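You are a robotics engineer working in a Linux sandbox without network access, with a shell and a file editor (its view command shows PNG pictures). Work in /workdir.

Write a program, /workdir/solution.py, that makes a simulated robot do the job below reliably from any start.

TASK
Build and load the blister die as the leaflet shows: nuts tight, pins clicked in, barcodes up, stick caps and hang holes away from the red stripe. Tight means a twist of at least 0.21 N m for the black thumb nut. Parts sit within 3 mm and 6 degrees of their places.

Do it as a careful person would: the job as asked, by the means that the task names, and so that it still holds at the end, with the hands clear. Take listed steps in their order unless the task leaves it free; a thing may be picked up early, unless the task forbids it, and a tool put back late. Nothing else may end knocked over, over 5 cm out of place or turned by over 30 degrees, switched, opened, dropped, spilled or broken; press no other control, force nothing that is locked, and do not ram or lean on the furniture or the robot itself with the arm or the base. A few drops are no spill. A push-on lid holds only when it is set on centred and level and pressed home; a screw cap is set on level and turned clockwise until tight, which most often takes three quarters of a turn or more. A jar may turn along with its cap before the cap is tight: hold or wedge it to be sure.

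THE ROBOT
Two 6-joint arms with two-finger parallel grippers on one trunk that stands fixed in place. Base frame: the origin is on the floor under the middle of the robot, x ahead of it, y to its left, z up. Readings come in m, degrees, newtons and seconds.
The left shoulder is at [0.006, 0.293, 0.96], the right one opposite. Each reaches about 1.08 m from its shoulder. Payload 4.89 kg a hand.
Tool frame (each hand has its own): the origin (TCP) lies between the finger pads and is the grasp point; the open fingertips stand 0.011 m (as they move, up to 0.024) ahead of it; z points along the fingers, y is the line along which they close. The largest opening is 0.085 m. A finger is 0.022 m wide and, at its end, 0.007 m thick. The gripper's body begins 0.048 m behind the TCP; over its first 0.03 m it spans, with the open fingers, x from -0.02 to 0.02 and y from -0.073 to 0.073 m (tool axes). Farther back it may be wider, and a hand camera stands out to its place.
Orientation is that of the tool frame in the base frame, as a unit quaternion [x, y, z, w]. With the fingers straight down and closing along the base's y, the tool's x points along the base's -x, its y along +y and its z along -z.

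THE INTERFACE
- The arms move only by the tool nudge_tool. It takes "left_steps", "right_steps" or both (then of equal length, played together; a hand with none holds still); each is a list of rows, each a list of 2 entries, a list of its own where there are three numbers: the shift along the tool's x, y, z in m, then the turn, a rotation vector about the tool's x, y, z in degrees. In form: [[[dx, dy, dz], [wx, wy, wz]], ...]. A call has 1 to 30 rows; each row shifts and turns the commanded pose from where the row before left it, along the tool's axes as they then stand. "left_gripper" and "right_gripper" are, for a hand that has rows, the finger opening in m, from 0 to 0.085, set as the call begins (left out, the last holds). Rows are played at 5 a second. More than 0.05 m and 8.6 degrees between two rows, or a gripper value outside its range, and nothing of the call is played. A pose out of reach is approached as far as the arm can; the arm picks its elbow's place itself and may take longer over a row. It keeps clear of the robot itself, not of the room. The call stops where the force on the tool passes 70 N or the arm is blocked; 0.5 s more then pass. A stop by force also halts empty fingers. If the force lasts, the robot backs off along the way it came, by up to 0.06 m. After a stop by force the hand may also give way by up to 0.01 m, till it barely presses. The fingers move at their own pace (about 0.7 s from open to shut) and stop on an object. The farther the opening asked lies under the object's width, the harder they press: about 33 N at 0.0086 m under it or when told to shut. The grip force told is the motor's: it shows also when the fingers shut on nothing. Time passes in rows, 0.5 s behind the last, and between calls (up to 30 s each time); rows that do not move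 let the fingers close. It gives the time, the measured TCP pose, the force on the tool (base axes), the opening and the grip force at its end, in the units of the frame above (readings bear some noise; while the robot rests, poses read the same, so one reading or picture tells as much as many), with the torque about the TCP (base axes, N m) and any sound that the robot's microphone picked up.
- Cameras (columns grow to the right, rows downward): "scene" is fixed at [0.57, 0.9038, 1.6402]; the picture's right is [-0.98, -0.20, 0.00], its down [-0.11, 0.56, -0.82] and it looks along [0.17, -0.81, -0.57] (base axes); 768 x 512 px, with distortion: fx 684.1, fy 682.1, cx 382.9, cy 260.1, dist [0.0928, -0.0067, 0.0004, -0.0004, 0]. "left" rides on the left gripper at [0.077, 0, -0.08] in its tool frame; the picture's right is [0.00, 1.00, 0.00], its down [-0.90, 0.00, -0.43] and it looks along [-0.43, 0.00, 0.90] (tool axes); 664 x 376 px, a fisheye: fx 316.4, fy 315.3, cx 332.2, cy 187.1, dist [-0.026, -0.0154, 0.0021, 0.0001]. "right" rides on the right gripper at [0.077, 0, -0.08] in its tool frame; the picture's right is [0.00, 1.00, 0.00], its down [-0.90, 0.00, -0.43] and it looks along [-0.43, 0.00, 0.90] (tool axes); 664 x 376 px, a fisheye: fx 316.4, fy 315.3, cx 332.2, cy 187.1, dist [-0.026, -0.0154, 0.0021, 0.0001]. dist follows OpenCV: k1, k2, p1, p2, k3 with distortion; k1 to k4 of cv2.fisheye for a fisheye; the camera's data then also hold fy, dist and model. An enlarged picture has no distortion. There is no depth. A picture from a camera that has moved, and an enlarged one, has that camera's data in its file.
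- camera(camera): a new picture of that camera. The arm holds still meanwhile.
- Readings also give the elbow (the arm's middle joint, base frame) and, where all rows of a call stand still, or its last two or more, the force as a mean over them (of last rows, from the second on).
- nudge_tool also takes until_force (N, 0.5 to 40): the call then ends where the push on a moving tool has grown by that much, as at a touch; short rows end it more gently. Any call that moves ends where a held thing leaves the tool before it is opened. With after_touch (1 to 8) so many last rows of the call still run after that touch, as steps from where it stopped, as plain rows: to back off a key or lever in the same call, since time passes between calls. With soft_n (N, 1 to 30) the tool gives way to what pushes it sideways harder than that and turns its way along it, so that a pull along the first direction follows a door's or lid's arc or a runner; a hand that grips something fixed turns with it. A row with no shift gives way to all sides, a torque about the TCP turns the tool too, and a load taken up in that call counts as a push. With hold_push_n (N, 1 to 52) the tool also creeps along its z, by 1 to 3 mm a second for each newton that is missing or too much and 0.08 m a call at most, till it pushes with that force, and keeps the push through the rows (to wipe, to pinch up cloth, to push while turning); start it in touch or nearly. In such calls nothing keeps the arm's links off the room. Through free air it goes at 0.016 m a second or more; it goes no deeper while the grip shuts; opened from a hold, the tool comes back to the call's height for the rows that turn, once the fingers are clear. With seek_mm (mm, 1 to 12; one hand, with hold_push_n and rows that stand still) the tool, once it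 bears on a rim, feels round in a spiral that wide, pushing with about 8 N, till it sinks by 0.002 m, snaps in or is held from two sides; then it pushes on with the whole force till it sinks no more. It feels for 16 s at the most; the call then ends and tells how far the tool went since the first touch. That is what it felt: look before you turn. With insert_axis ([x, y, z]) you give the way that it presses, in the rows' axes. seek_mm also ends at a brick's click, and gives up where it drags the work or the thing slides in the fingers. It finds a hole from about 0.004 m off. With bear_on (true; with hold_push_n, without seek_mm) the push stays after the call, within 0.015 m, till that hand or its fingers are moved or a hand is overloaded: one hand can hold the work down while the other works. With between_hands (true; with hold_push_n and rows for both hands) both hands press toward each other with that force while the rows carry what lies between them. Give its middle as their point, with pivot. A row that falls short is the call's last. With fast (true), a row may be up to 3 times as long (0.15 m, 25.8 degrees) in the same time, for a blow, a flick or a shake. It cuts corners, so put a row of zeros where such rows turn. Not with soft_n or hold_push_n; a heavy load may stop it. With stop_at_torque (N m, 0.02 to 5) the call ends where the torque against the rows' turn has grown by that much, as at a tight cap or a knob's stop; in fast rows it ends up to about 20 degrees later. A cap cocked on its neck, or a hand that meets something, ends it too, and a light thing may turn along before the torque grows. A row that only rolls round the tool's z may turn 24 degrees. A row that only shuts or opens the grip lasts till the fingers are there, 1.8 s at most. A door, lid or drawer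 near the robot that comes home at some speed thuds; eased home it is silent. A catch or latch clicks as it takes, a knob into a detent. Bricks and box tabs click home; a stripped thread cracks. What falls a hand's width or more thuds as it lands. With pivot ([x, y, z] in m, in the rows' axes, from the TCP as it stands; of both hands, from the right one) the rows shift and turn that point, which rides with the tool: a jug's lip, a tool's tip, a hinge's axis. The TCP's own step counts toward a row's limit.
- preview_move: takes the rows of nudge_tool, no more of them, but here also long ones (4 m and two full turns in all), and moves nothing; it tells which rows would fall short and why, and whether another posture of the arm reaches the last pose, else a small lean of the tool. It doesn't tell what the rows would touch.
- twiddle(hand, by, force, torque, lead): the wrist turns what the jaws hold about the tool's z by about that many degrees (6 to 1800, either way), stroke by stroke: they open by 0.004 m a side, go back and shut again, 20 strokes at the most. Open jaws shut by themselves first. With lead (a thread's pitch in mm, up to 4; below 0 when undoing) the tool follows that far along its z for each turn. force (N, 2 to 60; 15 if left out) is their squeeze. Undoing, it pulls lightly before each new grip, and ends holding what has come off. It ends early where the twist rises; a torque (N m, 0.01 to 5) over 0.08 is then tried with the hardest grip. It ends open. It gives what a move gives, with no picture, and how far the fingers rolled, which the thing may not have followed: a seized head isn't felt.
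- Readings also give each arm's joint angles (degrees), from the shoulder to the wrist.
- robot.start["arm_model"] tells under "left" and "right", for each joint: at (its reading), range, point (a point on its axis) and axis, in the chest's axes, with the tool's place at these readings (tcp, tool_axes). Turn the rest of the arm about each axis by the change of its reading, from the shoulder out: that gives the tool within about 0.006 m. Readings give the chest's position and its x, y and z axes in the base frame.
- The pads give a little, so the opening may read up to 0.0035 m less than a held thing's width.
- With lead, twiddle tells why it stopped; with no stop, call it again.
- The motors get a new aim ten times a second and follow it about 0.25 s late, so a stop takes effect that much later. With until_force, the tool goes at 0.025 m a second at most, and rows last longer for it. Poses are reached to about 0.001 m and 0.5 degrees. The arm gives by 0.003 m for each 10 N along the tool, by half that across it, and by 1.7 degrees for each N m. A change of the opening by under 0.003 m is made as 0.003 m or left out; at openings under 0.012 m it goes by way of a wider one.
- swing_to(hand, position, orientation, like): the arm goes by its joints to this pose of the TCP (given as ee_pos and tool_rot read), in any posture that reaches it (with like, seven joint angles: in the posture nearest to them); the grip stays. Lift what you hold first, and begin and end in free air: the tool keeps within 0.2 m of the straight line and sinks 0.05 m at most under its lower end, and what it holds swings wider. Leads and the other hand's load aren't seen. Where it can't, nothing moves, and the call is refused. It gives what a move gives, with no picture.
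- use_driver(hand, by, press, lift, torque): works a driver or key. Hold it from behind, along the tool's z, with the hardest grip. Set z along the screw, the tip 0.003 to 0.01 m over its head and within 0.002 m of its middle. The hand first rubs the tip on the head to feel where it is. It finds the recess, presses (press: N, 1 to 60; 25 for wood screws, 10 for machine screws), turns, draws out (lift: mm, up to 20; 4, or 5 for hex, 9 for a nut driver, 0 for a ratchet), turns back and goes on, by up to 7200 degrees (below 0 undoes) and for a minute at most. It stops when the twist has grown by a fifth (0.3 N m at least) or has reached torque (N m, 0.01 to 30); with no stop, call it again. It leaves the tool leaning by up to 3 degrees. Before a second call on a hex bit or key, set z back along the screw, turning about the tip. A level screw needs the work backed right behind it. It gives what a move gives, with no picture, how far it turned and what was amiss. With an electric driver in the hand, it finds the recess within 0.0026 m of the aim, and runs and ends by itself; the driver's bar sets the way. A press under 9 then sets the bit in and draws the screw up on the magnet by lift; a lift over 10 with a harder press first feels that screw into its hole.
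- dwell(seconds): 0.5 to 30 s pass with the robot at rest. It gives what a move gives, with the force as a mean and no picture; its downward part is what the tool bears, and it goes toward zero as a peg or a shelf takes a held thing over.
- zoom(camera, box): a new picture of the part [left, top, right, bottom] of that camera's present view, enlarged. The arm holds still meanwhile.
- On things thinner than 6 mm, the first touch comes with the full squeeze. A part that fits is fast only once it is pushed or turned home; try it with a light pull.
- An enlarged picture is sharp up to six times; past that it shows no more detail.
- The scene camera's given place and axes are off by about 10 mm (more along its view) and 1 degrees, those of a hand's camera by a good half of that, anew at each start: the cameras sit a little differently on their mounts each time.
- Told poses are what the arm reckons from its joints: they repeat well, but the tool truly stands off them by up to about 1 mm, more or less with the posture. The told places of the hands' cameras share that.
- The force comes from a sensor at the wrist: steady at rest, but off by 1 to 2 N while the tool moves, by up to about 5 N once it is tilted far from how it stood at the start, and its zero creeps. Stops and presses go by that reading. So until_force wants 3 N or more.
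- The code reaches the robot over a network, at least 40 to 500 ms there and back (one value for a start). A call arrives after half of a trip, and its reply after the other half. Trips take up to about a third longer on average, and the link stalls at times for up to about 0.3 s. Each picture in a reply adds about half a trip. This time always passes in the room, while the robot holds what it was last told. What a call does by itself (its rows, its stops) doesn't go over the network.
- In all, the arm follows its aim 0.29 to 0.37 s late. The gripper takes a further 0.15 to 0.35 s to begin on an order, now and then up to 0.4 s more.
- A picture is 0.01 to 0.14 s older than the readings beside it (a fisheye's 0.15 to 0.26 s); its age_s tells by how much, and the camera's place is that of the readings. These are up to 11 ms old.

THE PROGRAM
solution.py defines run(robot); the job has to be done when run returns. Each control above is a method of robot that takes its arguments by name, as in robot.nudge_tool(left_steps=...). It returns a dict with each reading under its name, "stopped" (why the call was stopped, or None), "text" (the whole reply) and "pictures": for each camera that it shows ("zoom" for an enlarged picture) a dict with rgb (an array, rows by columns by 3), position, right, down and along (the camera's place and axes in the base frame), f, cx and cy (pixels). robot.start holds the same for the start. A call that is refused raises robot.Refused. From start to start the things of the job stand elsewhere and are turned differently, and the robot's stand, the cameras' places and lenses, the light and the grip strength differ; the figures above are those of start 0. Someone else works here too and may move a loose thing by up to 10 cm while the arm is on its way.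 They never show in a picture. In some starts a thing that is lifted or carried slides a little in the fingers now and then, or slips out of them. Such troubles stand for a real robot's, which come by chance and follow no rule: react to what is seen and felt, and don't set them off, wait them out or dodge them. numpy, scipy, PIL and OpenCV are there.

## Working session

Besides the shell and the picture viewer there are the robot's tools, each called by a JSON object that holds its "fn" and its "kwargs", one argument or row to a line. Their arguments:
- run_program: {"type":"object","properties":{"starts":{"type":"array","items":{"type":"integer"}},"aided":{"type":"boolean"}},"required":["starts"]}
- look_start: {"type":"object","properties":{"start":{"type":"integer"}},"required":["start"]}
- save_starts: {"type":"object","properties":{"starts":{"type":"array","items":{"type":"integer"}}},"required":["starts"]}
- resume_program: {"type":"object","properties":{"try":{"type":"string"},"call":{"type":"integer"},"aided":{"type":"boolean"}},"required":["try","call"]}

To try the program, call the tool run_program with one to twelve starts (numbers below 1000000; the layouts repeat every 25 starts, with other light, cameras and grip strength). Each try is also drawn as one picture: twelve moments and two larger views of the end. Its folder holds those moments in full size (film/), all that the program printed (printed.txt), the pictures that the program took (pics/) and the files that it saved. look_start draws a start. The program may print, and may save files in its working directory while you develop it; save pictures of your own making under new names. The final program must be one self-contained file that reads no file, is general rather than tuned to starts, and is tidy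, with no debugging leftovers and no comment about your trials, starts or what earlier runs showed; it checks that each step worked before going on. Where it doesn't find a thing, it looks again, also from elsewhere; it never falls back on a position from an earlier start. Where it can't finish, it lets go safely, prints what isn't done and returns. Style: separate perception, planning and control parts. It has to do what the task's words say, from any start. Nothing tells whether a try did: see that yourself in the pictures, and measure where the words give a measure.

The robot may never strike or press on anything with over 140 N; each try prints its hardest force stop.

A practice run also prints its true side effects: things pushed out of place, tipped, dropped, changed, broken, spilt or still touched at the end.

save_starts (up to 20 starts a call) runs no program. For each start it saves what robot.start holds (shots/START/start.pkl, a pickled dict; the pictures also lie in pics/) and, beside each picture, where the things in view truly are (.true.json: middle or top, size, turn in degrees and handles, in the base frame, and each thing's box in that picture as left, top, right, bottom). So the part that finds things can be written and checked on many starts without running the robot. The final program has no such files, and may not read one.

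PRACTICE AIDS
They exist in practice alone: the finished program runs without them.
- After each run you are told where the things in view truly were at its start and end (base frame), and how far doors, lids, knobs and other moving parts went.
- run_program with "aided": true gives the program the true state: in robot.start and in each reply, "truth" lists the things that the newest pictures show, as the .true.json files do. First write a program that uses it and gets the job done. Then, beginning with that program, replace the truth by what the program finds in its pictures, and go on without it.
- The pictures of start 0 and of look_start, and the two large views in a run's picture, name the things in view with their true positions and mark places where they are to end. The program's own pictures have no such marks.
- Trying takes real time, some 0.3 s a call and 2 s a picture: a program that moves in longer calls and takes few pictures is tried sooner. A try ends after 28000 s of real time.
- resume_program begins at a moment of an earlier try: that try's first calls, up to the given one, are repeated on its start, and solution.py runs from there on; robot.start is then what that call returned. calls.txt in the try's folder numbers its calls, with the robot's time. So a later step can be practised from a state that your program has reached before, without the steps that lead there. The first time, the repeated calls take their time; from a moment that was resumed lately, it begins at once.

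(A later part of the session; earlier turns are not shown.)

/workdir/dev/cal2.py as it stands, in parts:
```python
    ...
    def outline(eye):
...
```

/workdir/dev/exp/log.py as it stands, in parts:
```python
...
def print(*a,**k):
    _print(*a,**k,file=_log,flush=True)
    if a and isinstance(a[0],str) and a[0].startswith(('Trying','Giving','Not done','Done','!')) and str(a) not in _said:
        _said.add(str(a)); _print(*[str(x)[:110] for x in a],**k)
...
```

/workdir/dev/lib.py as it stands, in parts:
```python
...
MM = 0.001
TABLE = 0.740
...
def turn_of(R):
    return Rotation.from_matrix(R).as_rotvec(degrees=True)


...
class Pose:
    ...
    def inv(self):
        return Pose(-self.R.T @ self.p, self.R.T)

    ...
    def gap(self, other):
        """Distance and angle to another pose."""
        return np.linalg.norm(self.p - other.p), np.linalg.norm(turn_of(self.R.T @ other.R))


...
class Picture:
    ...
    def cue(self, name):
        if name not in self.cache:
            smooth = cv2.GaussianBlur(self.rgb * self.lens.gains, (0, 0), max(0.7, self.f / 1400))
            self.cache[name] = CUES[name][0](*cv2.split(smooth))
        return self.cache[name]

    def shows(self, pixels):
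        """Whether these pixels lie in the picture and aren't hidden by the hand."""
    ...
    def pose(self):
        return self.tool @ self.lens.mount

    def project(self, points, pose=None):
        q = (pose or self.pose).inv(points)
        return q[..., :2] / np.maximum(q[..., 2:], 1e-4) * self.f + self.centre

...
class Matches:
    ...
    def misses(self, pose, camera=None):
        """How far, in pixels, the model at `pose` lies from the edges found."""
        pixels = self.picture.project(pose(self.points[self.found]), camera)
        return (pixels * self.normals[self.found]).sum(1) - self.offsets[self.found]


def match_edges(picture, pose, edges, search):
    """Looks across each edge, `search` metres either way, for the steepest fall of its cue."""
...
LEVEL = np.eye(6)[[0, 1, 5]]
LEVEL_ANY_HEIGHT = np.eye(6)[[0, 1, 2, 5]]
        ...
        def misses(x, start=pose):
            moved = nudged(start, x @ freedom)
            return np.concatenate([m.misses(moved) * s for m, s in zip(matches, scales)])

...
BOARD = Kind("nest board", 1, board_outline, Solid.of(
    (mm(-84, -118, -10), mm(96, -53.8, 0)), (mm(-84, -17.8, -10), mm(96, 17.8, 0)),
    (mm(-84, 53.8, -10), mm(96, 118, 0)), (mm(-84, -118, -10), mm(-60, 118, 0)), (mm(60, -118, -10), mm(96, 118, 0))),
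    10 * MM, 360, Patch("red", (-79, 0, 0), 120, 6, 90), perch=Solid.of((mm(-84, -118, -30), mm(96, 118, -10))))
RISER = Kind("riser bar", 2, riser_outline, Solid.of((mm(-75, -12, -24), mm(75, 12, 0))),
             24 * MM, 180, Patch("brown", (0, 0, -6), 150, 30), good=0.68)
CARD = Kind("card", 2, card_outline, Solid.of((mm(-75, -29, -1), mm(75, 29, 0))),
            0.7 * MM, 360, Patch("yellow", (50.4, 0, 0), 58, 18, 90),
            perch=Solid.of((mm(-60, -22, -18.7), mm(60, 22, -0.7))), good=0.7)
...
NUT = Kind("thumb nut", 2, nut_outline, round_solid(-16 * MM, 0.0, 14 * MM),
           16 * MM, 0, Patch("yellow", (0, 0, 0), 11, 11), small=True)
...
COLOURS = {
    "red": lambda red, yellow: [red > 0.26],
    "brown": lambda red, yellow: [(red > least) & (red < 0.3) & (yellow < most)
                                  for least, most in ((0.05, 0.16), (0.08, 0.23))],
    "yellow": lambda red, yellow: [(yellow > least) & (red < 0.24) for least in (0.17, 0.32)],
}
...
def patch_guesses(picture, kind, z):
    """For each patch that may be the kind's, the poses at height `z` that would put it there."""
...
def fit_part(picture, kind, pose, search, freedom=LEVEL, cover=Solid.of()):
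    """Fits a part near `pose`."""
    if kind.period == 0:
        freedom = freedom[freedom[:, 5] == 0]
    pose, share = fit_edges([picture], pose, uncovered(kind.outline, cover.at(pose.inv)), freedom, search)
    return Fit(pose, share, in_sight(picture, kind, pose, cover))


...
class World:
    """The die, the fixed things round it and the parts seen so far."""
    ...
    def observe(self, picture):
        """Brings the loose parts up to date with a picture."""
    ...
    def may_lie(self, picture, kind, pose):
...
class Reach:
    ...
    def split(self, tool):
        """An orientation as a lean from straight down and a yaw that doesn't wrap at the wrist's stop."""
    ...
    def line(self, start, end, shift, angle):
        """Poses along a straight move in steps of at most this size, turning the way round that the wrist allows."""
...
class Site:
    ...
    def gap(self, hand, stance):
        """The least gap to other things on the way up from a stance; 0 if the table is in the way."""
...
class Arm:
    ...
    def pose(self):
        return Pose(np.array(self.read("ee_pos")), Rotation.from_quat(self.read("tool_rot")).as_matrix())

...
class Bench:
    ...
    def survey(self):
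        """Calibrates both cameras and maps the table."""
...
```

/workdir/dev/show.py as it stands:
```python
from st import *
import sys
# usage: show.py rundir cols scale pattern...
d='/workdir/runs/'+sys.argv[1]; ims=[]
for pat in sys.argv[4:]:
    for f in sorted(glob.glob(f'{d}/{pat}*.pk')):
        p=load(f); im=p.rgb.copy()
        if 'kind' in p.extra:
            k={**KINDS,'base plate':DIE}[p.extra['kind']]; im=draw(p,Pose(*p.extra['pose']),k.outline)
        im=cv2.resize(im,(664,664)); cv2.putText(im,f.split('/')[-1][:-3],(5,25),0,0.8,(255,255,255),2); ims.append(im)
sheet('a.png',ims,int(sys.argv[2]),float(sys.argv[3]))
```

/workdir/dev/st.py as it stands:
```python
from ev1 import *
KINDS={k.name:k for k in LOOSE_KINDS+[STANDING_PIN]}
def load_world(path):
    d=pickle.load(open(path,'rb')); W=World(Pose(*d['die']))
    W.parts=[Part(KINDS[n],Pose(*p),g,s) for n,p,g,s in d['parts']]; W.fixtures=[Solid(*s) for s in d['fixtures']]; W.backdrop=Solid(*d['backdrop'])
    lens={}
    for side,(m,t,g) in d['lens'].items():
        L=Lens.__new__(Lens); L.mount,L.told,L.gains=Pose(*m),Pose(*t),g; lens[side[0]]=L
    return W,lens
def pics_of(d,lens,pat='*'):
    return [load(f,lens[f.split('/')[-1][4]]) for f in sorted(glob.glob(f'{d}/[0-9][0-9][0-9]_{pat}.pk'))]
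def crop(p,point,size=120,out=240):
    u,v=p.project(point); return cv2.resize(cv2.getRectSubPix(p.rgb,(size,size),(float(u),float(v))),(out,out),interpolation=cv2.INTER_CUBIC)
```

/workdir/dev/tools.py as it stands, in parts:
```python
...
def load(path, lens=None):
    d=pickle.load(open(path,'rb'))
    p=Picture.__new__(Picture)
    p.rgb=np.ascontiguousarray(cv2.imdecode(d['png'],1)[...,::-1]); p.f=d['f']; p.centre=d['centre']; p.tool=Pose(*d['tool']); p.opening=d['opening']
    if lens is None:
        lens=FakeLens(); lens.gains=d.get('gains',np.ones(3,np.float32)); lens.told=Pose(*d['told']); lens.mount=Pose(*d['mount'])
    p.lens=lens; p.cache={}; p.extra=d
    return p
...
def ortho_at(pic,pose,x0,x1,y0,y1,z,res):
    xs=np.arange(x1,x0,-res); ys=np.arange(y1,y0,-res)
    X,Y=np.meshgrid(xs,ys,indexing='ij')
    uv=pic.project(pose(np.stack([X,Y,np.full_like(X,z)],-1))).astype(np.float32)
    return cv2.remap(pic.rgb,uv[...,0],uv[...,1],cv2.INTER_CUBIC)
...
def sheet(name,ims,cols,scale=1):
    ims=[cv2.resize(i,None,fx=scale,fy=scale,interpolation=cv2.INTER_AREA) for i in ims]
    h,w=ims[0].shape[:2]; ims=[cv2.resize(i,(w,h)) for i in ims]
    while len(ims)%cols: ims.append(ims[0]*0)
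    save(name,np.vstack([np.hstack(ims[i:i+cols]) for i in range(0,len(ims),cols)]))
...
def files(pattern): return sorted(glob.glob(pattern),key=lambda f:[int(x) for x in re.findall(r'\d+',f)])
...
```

```bash
cd /workdir/dev; cat > t6.py <<'E'
from st import *
ims=[]
for run,n in (('020_start56',145),('020_start56',150),('020_start53',152),('020_start53',157),('020_start54',143),('020_start54',148)):
    W,lens=load_world(f'/workdir/runs/{run}/survey.st')
    p=load(glob.glob(f'/workdir/runs/{run}/{n}_*.pk')[0],lens['r'])
    card=min([q for q in W.parts if q.kind is CARD],key=lambda q:q.pose.gap(p.tool)[0])
    im=p.rgb.copy()
    for L,Wd,col in ((50,20,(255,0,0)),(75,29,(0,255,255))):
        uv=p.project(card.pose(np.array([[-L,-Wd,-.7],[L,-Wd,-.7],[L,Wd,-.7],[-L,Wd,-.7]])*MM)).astype(np.int32); cv2.polylines(im,[uv],True,col)
    ims.append(cv2.resize(im,(520,520)))
sheet('a.png',ims,3)
E
python3 t6.py
```

```text
(no output)
```

View /workdir/out/a.png

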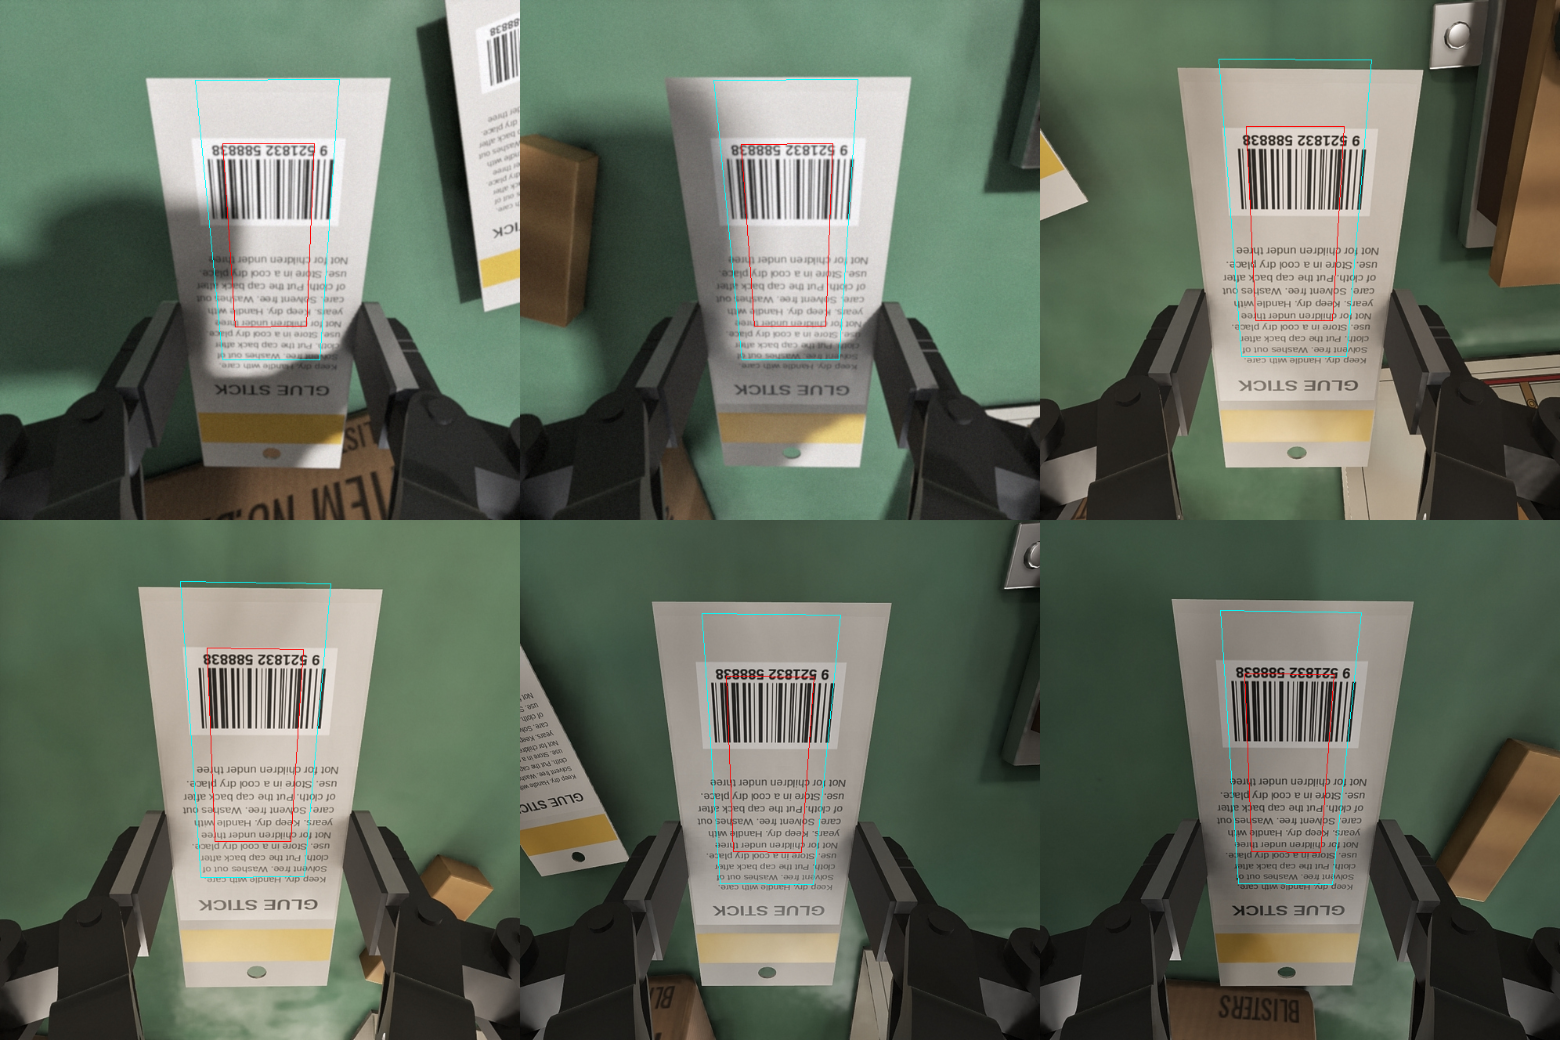

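View /workdir/runs/020_start56/film/11_1367s.png

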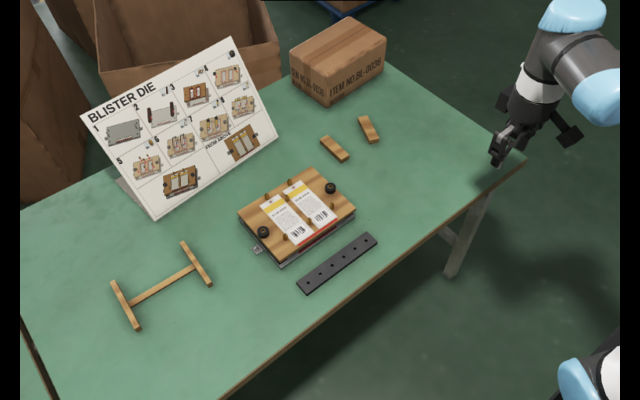

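```bash
cd /workdir/dev; cat > t6.py <<'E'
from st import *
ims=[]
def grid(im,x1,y1,res):
    for v in range(-200,201,10):
        c=(255,255,0) if v==0 else (255,255,255)
        i=int((x1-v*MM)/res); j=int((y1-v*MM)/res); L=14 if v%50==0 else 6
        cv2.line(im,(0,i),(L,i),c); cv2.line(im,(j,0),(j,L),c)
    return im
for run,n,k in (('020_start56',150,(125,-351)),('020_start54',148,(89,-249))):
    W,lens=load_world(f'/workdir/runs/{run}/survey.st')
    p=load(glob.glob(f'/workdir/runs/{run}/{n}_*.pk')[0],lens['r'])
    card=min([q for q in W.parts if q.kind is CARD],key=lambda q:np.linalg.norm(W.die.inv(q.pose.p)[:2]*1000-k))
    ims.append(grid(ortho_at(p,card.pose,-.08,.08,-.08,.08,-0.0007,0.0004),.08,.08,.0004))
for run in ('020_start50','020_start51','020_start52'):
    W,lens=load_world(f'/workdir/runs/{run}/survey.st'); B=[q for q in W.parts if q.kind is BOARD][0]; best=None
    for f in files(f'/workdir/runs/{run}/*.pk')[130:300]:
        p=load(f,lens[f.split('/')[-1][4]])
        s=p.shows(p.project(B.pose(np.array([[x,y,-.01] for x in np.linspace(-.08,.09,6) for y in np.linspace(-.11,.11,6)])))).mean()
        if best is None or s>best[0]: best=(s,f,p)
    print(best[:2]); ims.append(grid(ortho_at(best[2],B.pose,-.14,.14,-.14,.14,-0.010,0.0007),.14,.14,.0007))
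sheet('a.png',ims,3)
E
python3 t6.py
```

```text
(np.float64(0.9166666666666666), '/workdir/runs/020_start50/140_r_p.pk')
(np.float64(0.9722222222222222), '/workdir/runs/020_start51/139_r_p.pk')
(np.float64(0.9722222222222222), '/workdir/runs/020_start52/142_r_p.pk')
```

View /workdir/out/a.png

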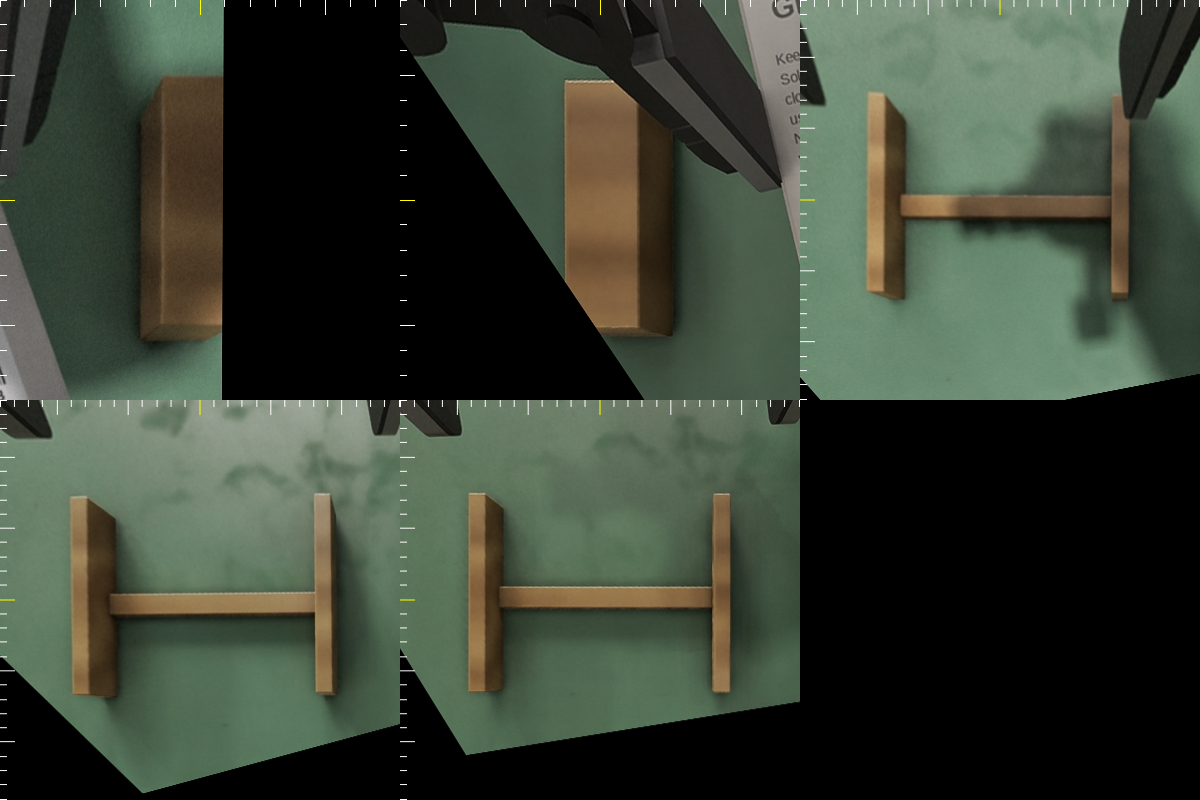

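```bash
cd /workdir/dev; python3 show.py 020_start50 4 0.6 636 637 638 639 640 641 648 649; cp ../out/a.png ../out/b.png; grep -n -A3 "take blister" ../runs/020_start5[03]/log.txt | cut -c1-190 | head -50; cat > t7.py <<'E'
from st import *
run='020_start55'
W,lens=load_world(f'/workdir/runs/{run}/survey.st')
ims=[]
for f in files(f'/workdir/runs/{run}/*.pk')[14:19]:
    p=load(f,lens[f.split('/')[-1][4]])
    m=COLOURS['brown'](p.cue('red'),p.cue('yellow'))
    ims.append(np.vstack([p.rgb,np.dstack([m[0]*255,m[1]*255,m[0]*0]).astype(np.uint8)]))
print([(k,l.gains) for k,l in lens.items()])
sheet('a.png',ims,5,0.45)
E
python3 t7.py; head -3 ../runs/020_start55/log.txt | cut -c1-200
```

```text
../runs/020_start50/log.txt:205:take blister right t=3098.4 pic=636 at [-100. -211.   19.] yaw 1 lean 0 w 50.0 cost 0.0+0.1
../runs/020_start50/log.txt-206-  feel t=3100.4 d=[ 0.5 -0.2 -0.9] r=[-0.2  0.1  0.1] w=56.4 g=0.0 F=[ 0.7 -0.7  1.3]
../runs/020_start50/log.txt-207-miss blister [-100. -211.   19.] pic 636
../runs/020_start50/log.txt-208-Trying again: the fingers didn't shut on a blister as they should
../runs/020_start50/log.txt:209:take blister right t=3117.0 pic=639 at [-100. -211.   19.] yaw 1 lean 0 w 50.0 cost 0.0+0.1
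../runs/020_start50/log.txt-210-  feel t=3119.1 d=[ 0.1  0.1 -0.4] r=[-0.5  0.1  0.4] w=56.4 g=0.2 F=[ 1.3 -1.   1.2]
../runs/020_start50/log.txt-211-    [3121.1] w=47.2 g=1.9 ['stopped in row 1 (right hand): the held thing left the tool; the commanded pose is now the measured one']
../runs/020_start50/log.txt-212-  inhand 640 w=46.0 g=0.0 x=-3.0 z=0.0 p=0.0 (0.23) x=-3.1 z=3.5 p=-2.1 (0.20)
--
../runs/020_start50/log.txt:214:take blister right t=3136.3 pic=642 at [-135. -388.   19.] yaw 108 lean 0 w 50.0 cost 0.0+0.3
../runs/020_start50/log.txt-215-  feel t=3138.4 d=[ 0.9  0.3 -0.1] r=[-0.1  0.1 -0.2] w=56.0 g=0.1 F=[ 1.6 -0.4  1.8]
../runs/020_start50/log.txt-216-  inhand 643 w=46.8 g=1.9 x=1.1 z=0.0 p=0.0 (0.28) x=1.5 z=-4.2 p=0.2 (0.63)
../runs/020_start50/log.txt-217-  inhand 644 w=46.8 g=1.7 x=0.9 z=0.0 p=0.0 (0.18) x=1.3 z=-4.7 p=0.6 (0.46)
--
../runs/020_start50/log.txt:222:take blister right t=3166.6 pic=648 at [ -99. -209.   19.] yaw 3 lean 0 w 50.0 cost 0.0+0.1
../runs/020_start50/log.txt-223-  feel t=3168.7 d=[-0.2  0.5  0.2] r=[-0.1 -0.3  0.4] w=56.4 g=0.1 F=[ 1.4 -1.4  0.9]
../runs/020_start50/log.txt-224-    [3170.7] w=47.2 g=1.9 ['stopped in row 1 (right hand): the held thing left the tool; the commanded pose is now the measured one']
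../runs/020_start50/log.txt-225-  inhand 649 w=46.0 g=0.1 x=-0.3 z=0.0 p=0.0 (0.07) x=0.0 z=0.0 p=0.0 (0.00)
--
../runs/020_start50/log.txt:228:take blister right t=3208.9 pic=658 at [-100. -208.   19.] yaw 3 lean 0 w 50.0 cost 0.0+0.1
../runs/020_start50/log.txt-229-  feel t=3211.0 d=[ 0.1  0.3 -0.9] r=[ 0.2 -0.1 -0.2] w=56.0 g=0.1 F=[ 1.5 -1.   1.5]
../runs/020_start50/log.txt-230-  inhand 659 w=46.8 g=2.3 x=-0.4 z=0.0 p=0.0 (0.28) x=-0.7 z=-4.7 p=-0.7 (0.65)
../runs/020_start50/log.txt-231-  inhand 660 w=46.8 g=2.0 x=-0.3 z=0.0 p=0.0 (0.17) x=-0.6 z=-4.5 p=-0.7 (0.43)
--
../runs/020_start53/log.txt:171:take blister right t=1174.6 pic=128 at [ -90. -211.   19.] yaw 16 lean 0 w 50.0 cost 0.0+0.1
../runs/020_start53/log.txt-172-  feel t=1177.1 d=[-0.3  0.5 -0.2] r=[0.1 0.2 0.1] w=56.0 g=0.0 F=[0.1 0.5 0.8]
../runs/020_start53/log.txt-173-  inhand 129 w=46.4 g=1.5 x=0.5 z=0.0 p=0.0 (0.24) x=-0.3 z=-6.3 p=1.1 (0.78)
../runs/020_start53/log.txt-174-  inhand 130 w=46.4 g=1.7 x=0.6 z=0.0 p=0.0 (0.14) x=-0.1 z=-6.4 p=-0.0 (0.50)
--
../runs/020_start53/log.txt:178:take blister right t=1209.5 pic=133 at [  47. -514.   19.] yaw 29 lean 0 w 50.0 cost 0.0+0.3
../runs/020_start53/log.txt-179-  feel t=1212.0 d=[ 0.2 -0.5 -0.9] r=[ 0.  0. -0.] w=56.4 g=0.0 F=[0.1 0.8 1. ]
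../runs/020_start53/log.txt-180-miss blister [  47. -514.   19.] pic 133
../runs/020_start53/log.txt-181-Trying again: the fingers didn't shut on a blister as they should
../runs/020_start53/log.txt:182:take blister right t=1232.2 pic=136 at [  47. -513.   19.] yaw 29 lean 0 w 50.0 cost 0.0+0.3
../runs/020_start53/log.txt-183-  feel t=1234.7 d=[-0.3 -0.4 -0.2] r=[ 0.  0. -0.] w=55.6 g=0.0 F=[0.2 0.1 0.9]
../runs/020_start53/log.txt-184-  inhand 137 w=46.4 g=1.9 x=-0.1 z=-0.0 p=0.0 (0.24) x=0.7 z=-6.8 p=0.1 (0.79)
../runs/020_start53/log.txt-185-  inhand 138 w=46.4 g=2.0 x=-0.2 z=-0.0 p=0.0 (0.15) x=0.6 z=-6.5 p=0.3 (0.50)
[('r', array([1.0067, 1.    , 0.9719], dtype=float32)), ('l', array([0.998 , 1.    , 0.9806], dtype=float32))]
survey [ 0.8049 -0.2506  0.752 ] {'riser bar': 2, 'thumb nut': 1}
take guide pin right t=116.9 pic=27 at [-130.  161.   -6.] yaw 163 lean 16 w 11.8 cost 0.0+0.2
  feel t=119.3 d=[-0.2  0.4  0.8] r=[-0.2 -0.   0.1] w=17.6 g=0.0 F=[-0.7  0.3  0.4]
```

View /workdir/out/b.png

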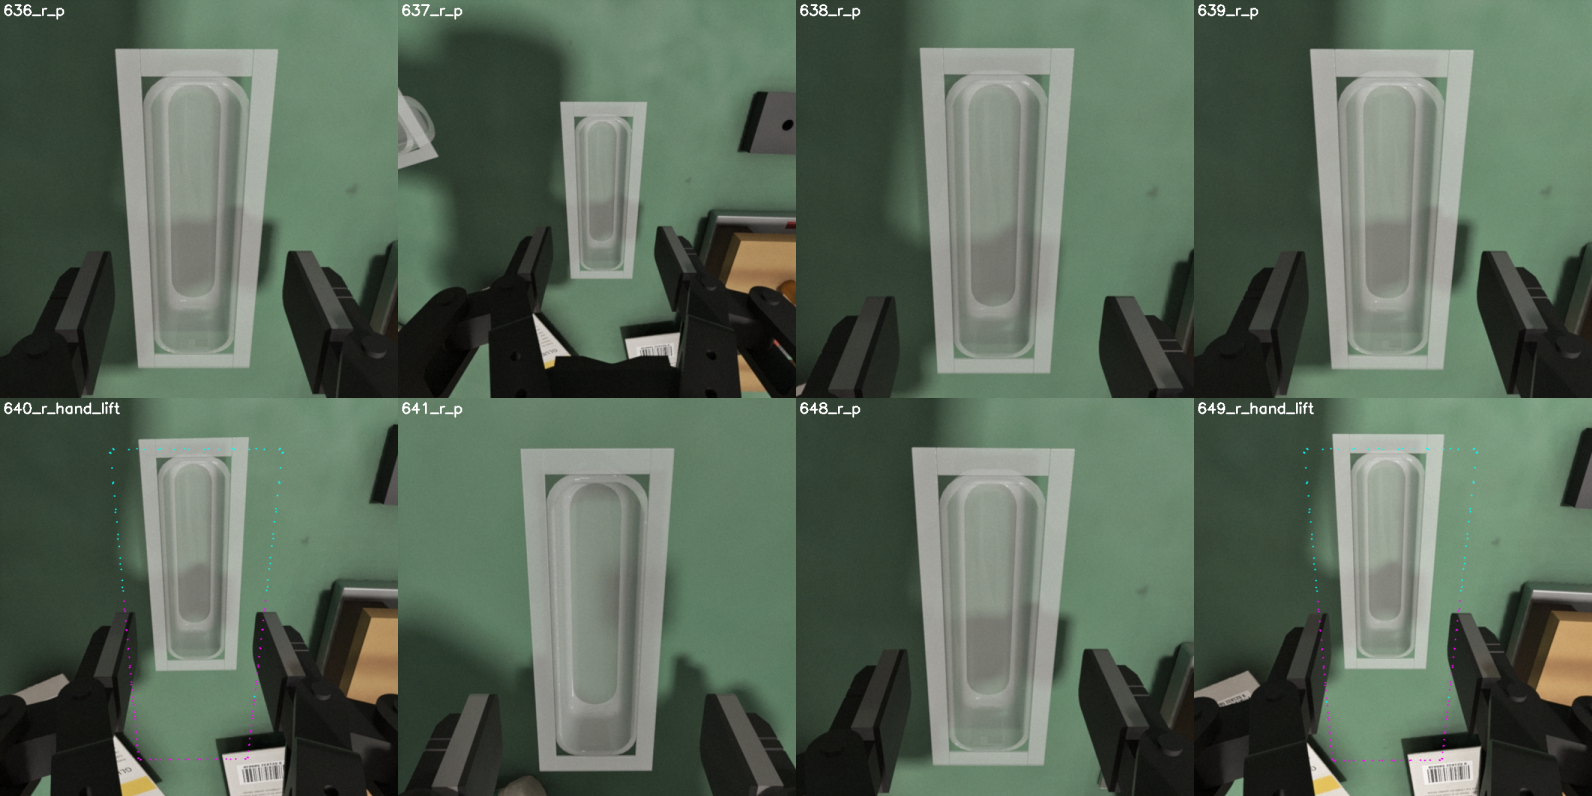

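View /workdir/out/a.png

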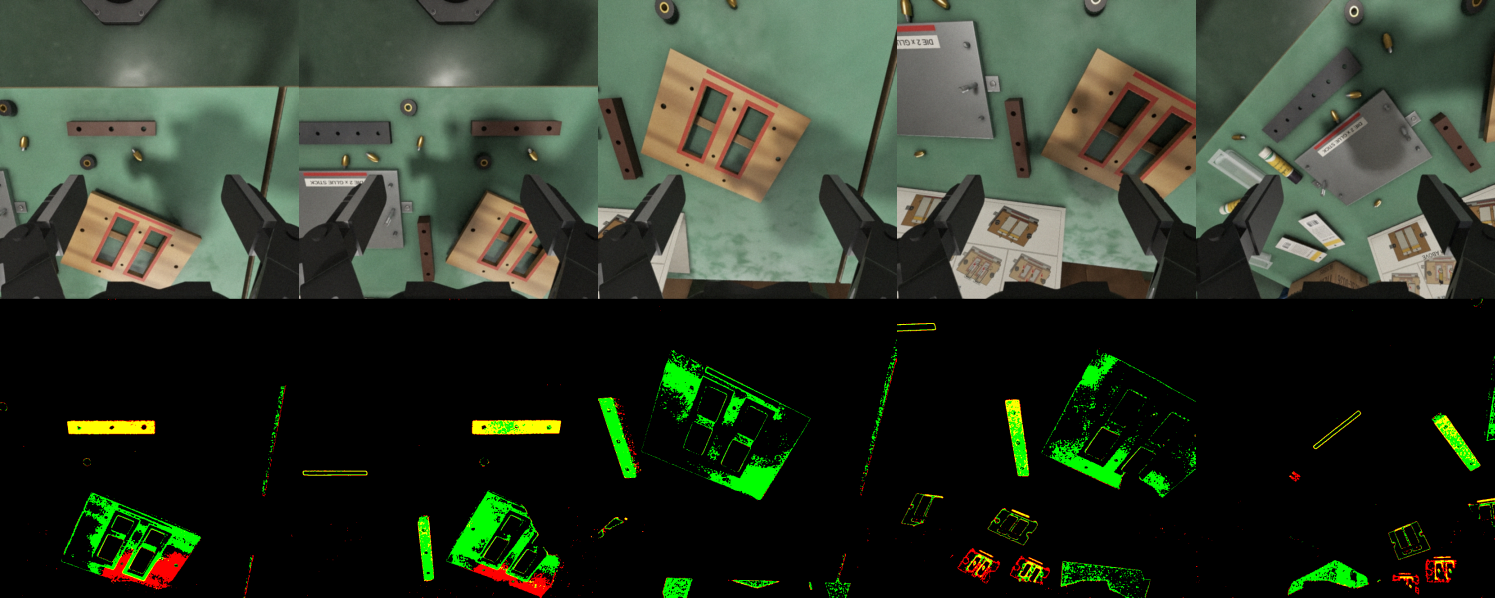

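```bash
cd /workdir/dev; cat > t7.py <<'E'
from st import *
run=sys.argv[1]
W0,lens=load_world(f'/workdir/runs/{run}/survey.st')
for k,l in lens.items(): d=l.told.inv@l.mount; print(k,d.p*1000,turn_of(d.R))
W=World(W0.die)
for f in files(f'/workdir/runs/{run}/*.pk')[1:18]:
    p=load(f,lens[f.split('/')[-1][4]])
    before=set(W.parts); W.observe(p)
    s=lambda ps:[(q.kind.name[-5:],(W.die.inv(q.pose.p)*1000).round()[:2].tolist()) for q in ps]
    print(f[-12:],'+',s(set(W.parts)-before),'-',s(before-set(W.parts)))
    if '_l_' in f: print('    ',[(W.die.inv(t.pose.p).round(3).tolist(),round(t.share,2),round(t.sight,2)) for g in patch_guesses(p,RISER,TABLE+.024) for t in [fit_part(p,RISER,g[0],8*MM)]])
E
python3 t7.py 020_start55
```

```text
r [ 0.0978 -2.2647 -7.2556] [0.4823 0.3683 0.2563]
l [-2.3491  7.6744  2.8152] [ 0.0745 -0.1553 -0.1154]
5/002_r_p.pk + [('e pin', [-192.0, -161.0]), ('e pin', [-112.0, 67.0]), ('e pin', [-131.0, 162.0]), ('b nut', [-200.0, 147.0]), ('e pin', [143.0, -61.0]), ('stick', [-92.0, -148.0]), ('ister', [-137.0, -221.0]), ('e pin', [-95.0, 18.0])] - []
5/003_r_p.pk + [] - []
5/004_r_p.pk + [] - []
5/005_r_p.pk + [('r bar', [97.0, 166.0])] - []
5/006_r_p.pk + [] - []
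5/007_r_p.pk + [] - []
5/008_r_p.pk + [] - []
5/009_r_p.pk + [] - []
5/010_r_p.pk + [('stick', [-85.0, -334.0])] - []
5/011_r_p.pk + [('ister', [72.0, -500.0])] - []
5/012_r_p.pk + [('card', [129.0, -237.0])] - []
5/013_r_p.pk + [('card', [151.0, -351.0])] - []
5/014_r_p.pk + [] - []
5/015_l_p.pk + [('e pin', [-116.0, 369.0]), ('e pin', [-90.0, 279.0]), ('board', [81.0, 358.0])] - []
     [([-0.164, 0.332, 0.012], np.float64(0.68), np.float64(1.0)), ([-0.164, 0.332, 0.012], np.float64(0.68), np.float64(1.0))]
5/016_l_p.pk + [] - []
     [([-0.164, 0.33, 0.012], np.float64(0.67), np.float64(1.0)), ([0.179, 0.369, 0.012], 0.0, np.float64(0.0)), ([-0.164, 0.33, 0.012], np.float64(0.67), np.float64(1.0)), ([0.1, 0.165, 0.012], np.float64(0.72), np.float64(0.4))]
5/017_l_p.pk + [] - [('e pin', [-90.0, 282.0])]
     [([0.1, 0.169, 0.012], np.float64(0.62), np.float64(0.99)), ([0.469, 0.416, 0.012], 0.0, np.float64(0.0))]
5/018_l_p.pk + [] - [('r bar', [97.0, 167.0])]
     [([0.065, 0.167, 0.012], np.float64(0.26), np.float64(1.0)), ([0.099, 0.169, 0.012], np.float64(0.64), np.float64(1.0)), ([0.467, 0.371, 0.012], 0.0, np.float64(0.0))]
```

```bash
cd /workdir/dev; cat > t8.py <<'E'
from st import *
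run='020_start55'
W,lens=load_world(f'/workdir/runs/{run}/survey.st'); ims=[]
for n in (15,16,17,18):
    p=load(glob.glob(f'/workdir/runs/{run}/{n:03d}*.pk')[0],lens['l'])
    for g in patch_guesses(p,RISER,TABLE+.024):
        t=fit_part(p,RISER,g[0],8*MM)
        if t.share>0.5 and t.sight>0.9:
            u,v=p.project(t.pose.p); k=2
            im=cv2.resize(cv2.getRectSubPix(p.rgb,(240,240),(float(u),float(v))),(480,480),interpolation=cv2.INTER_CUBIC)
            m=match_edges(p,t.pose,RISER.outline(t.pose.inv(p.pose.p)),1.5*MM); mis=np.full(len(m.found),9.); mis[m.found]=np.abs(m.misses(t.pose))
            for q,e in zip((p.project(t.pose(m.points))-(u,v))*2+239.5,mis): cv2.circle(im,tuple((q*16).astype(int)),20,(0,255,255) if e<1.7 else (255,0,255),-1,cv2.LINE_AA,4)
            print(n,t.share,[round(fit_part(p,RISER,t.pose,4*MM,fr).share,2) for fr in (LEVEL,LEVEL_ANY_HEIGHT)],fit_part(p,RISER,t.pose,4*MM,LEVEL_ANY_HEIGHT).pose.p); ims.append(im); break
    for g in patch_guesses(p,NUT,TABLE+.016):
        t=fit_part(p,NUT,g[0],3*MM); print('  nut',W.die.inv(t.pose.p).round(3),round(t.share,2),W.may_lie(p,NUT,t.pose))
sheet('a.png',ims,4,0.8)
E
python3 t8.py; grep -E "take (riser|thumb|nest)|search" ../runs/020_start55/log.txt | cut -c1-120
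```

```text
15 0.6778523489932886 [np.float64(0.68), np.float64(0.68)] [0.6407 0.0809 0.764 ]
  nut [-0.198  0.148  0.004] 1.0 False
  nut [-0.1    0.281  0.004] 1.0 False
  nut [0.142 0.454 0.004] 0.0 False
  nut [-0.198  0.148  0.004] 0.98 False
  nut [-0.116  0.373  0.004] 0.44 False
  nut [-0.1    0.281  0.004] 0.98 False
  nut [0.048 0.258 0.004] 0.0 False
16 0.6666666666666666 [np.float64(0.67), np.float64(0.75)] [0.6414 0.0827 0.7588]
  nut [-0.199  0.148  0.004] 1.0 False
  nut [-0.163  0.306  0.004] 0.25 True
  nut [-0.162  0.324  0.004] 0.33 True
  nut [-0.164  0.389  0.004] 0.16 True
  nut [-0.107  0.074  0.004] 0.23 False
  nut [-0.1    0.281  0.004] 1.0 True
  nut [0.136 0.344 0.004] 0.0 False
  nut [-0.135  0.169  0.004] 0.28 False
  nut [-0.107  0.082  0.004] 0.33 False
  nut [-0.1    0.028  0.004] 0.3 False
  nut [-0.101  0.281  0.004] 0.98 True
17 0.6241610738255033 [np.float64(0.62), np.float64(0.68)] [ 0.9055 -0.0861  0.7587]
  nut [-0.105  0.379  0.004] 0.27 False
  nut [-0.099  0.28   0.004] 1.0 False
  nut [0.151 0.19  0.004] 0.19 True
  nut [-0.105  0.379  0.004] 0.28 False
  nut [-0.099  0.28   0.004] 1.0 False
18 0.636986301369863 [np.float64(0.66), np.float64(0.75)] [ 0.9054 -0.0832  0.7597]
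  nut [-0.098  0.029  0.004] 0.37 False
  nut [0.048 0.164 0.004] 0.17 True
  nut [0.073 0.168 0.004] 0.16 True
  nut [0.519 0.056 0.004] 0.0 False
  nut [0.521 0.171 0.004] 0.0 False
  nut [0.548 0.116 0.004] 0.0 False
  nut [0.547 0.166 0.004] 0.0 False
  nut [-0.1    0.029  0.004] 0.42 False
  nut [0.134 0.461 0.004] 0.0 False
search guide pin pic 56
take riser bar right t=560.0 pic=73 at [ 98. 168.  12.] yaw -177 lean 0 w 24.0 cost 0.0+0.6
search riser bar pic 76
take riser bar right t=645.8 pic=86 at [-165.  330.   12.] yaw 90 lean 0 w 24.0 cost 0.0+0.3
take nest board left t=685.8 pic=91 at [ 80. 357.  18.] yaw -26 lean 0 w 35.6 cost 0.0+1.3
take nest board right t=723.6 pic=95 at [-175.  399.   -2.] yaw -30 lean 0 w 35.6 cost 0.0+0.4
take thumb nut right t=754.5 pic=100 at [-200.  148.    4.] yaw 175 lean 0 w 28.0 cost 0.0+0.0
take thumb nut right t=903.9 pic=105 at [-101.  280.    4.] yaw -172 lean 0 w 28.0 cost 0.0+0.0
```

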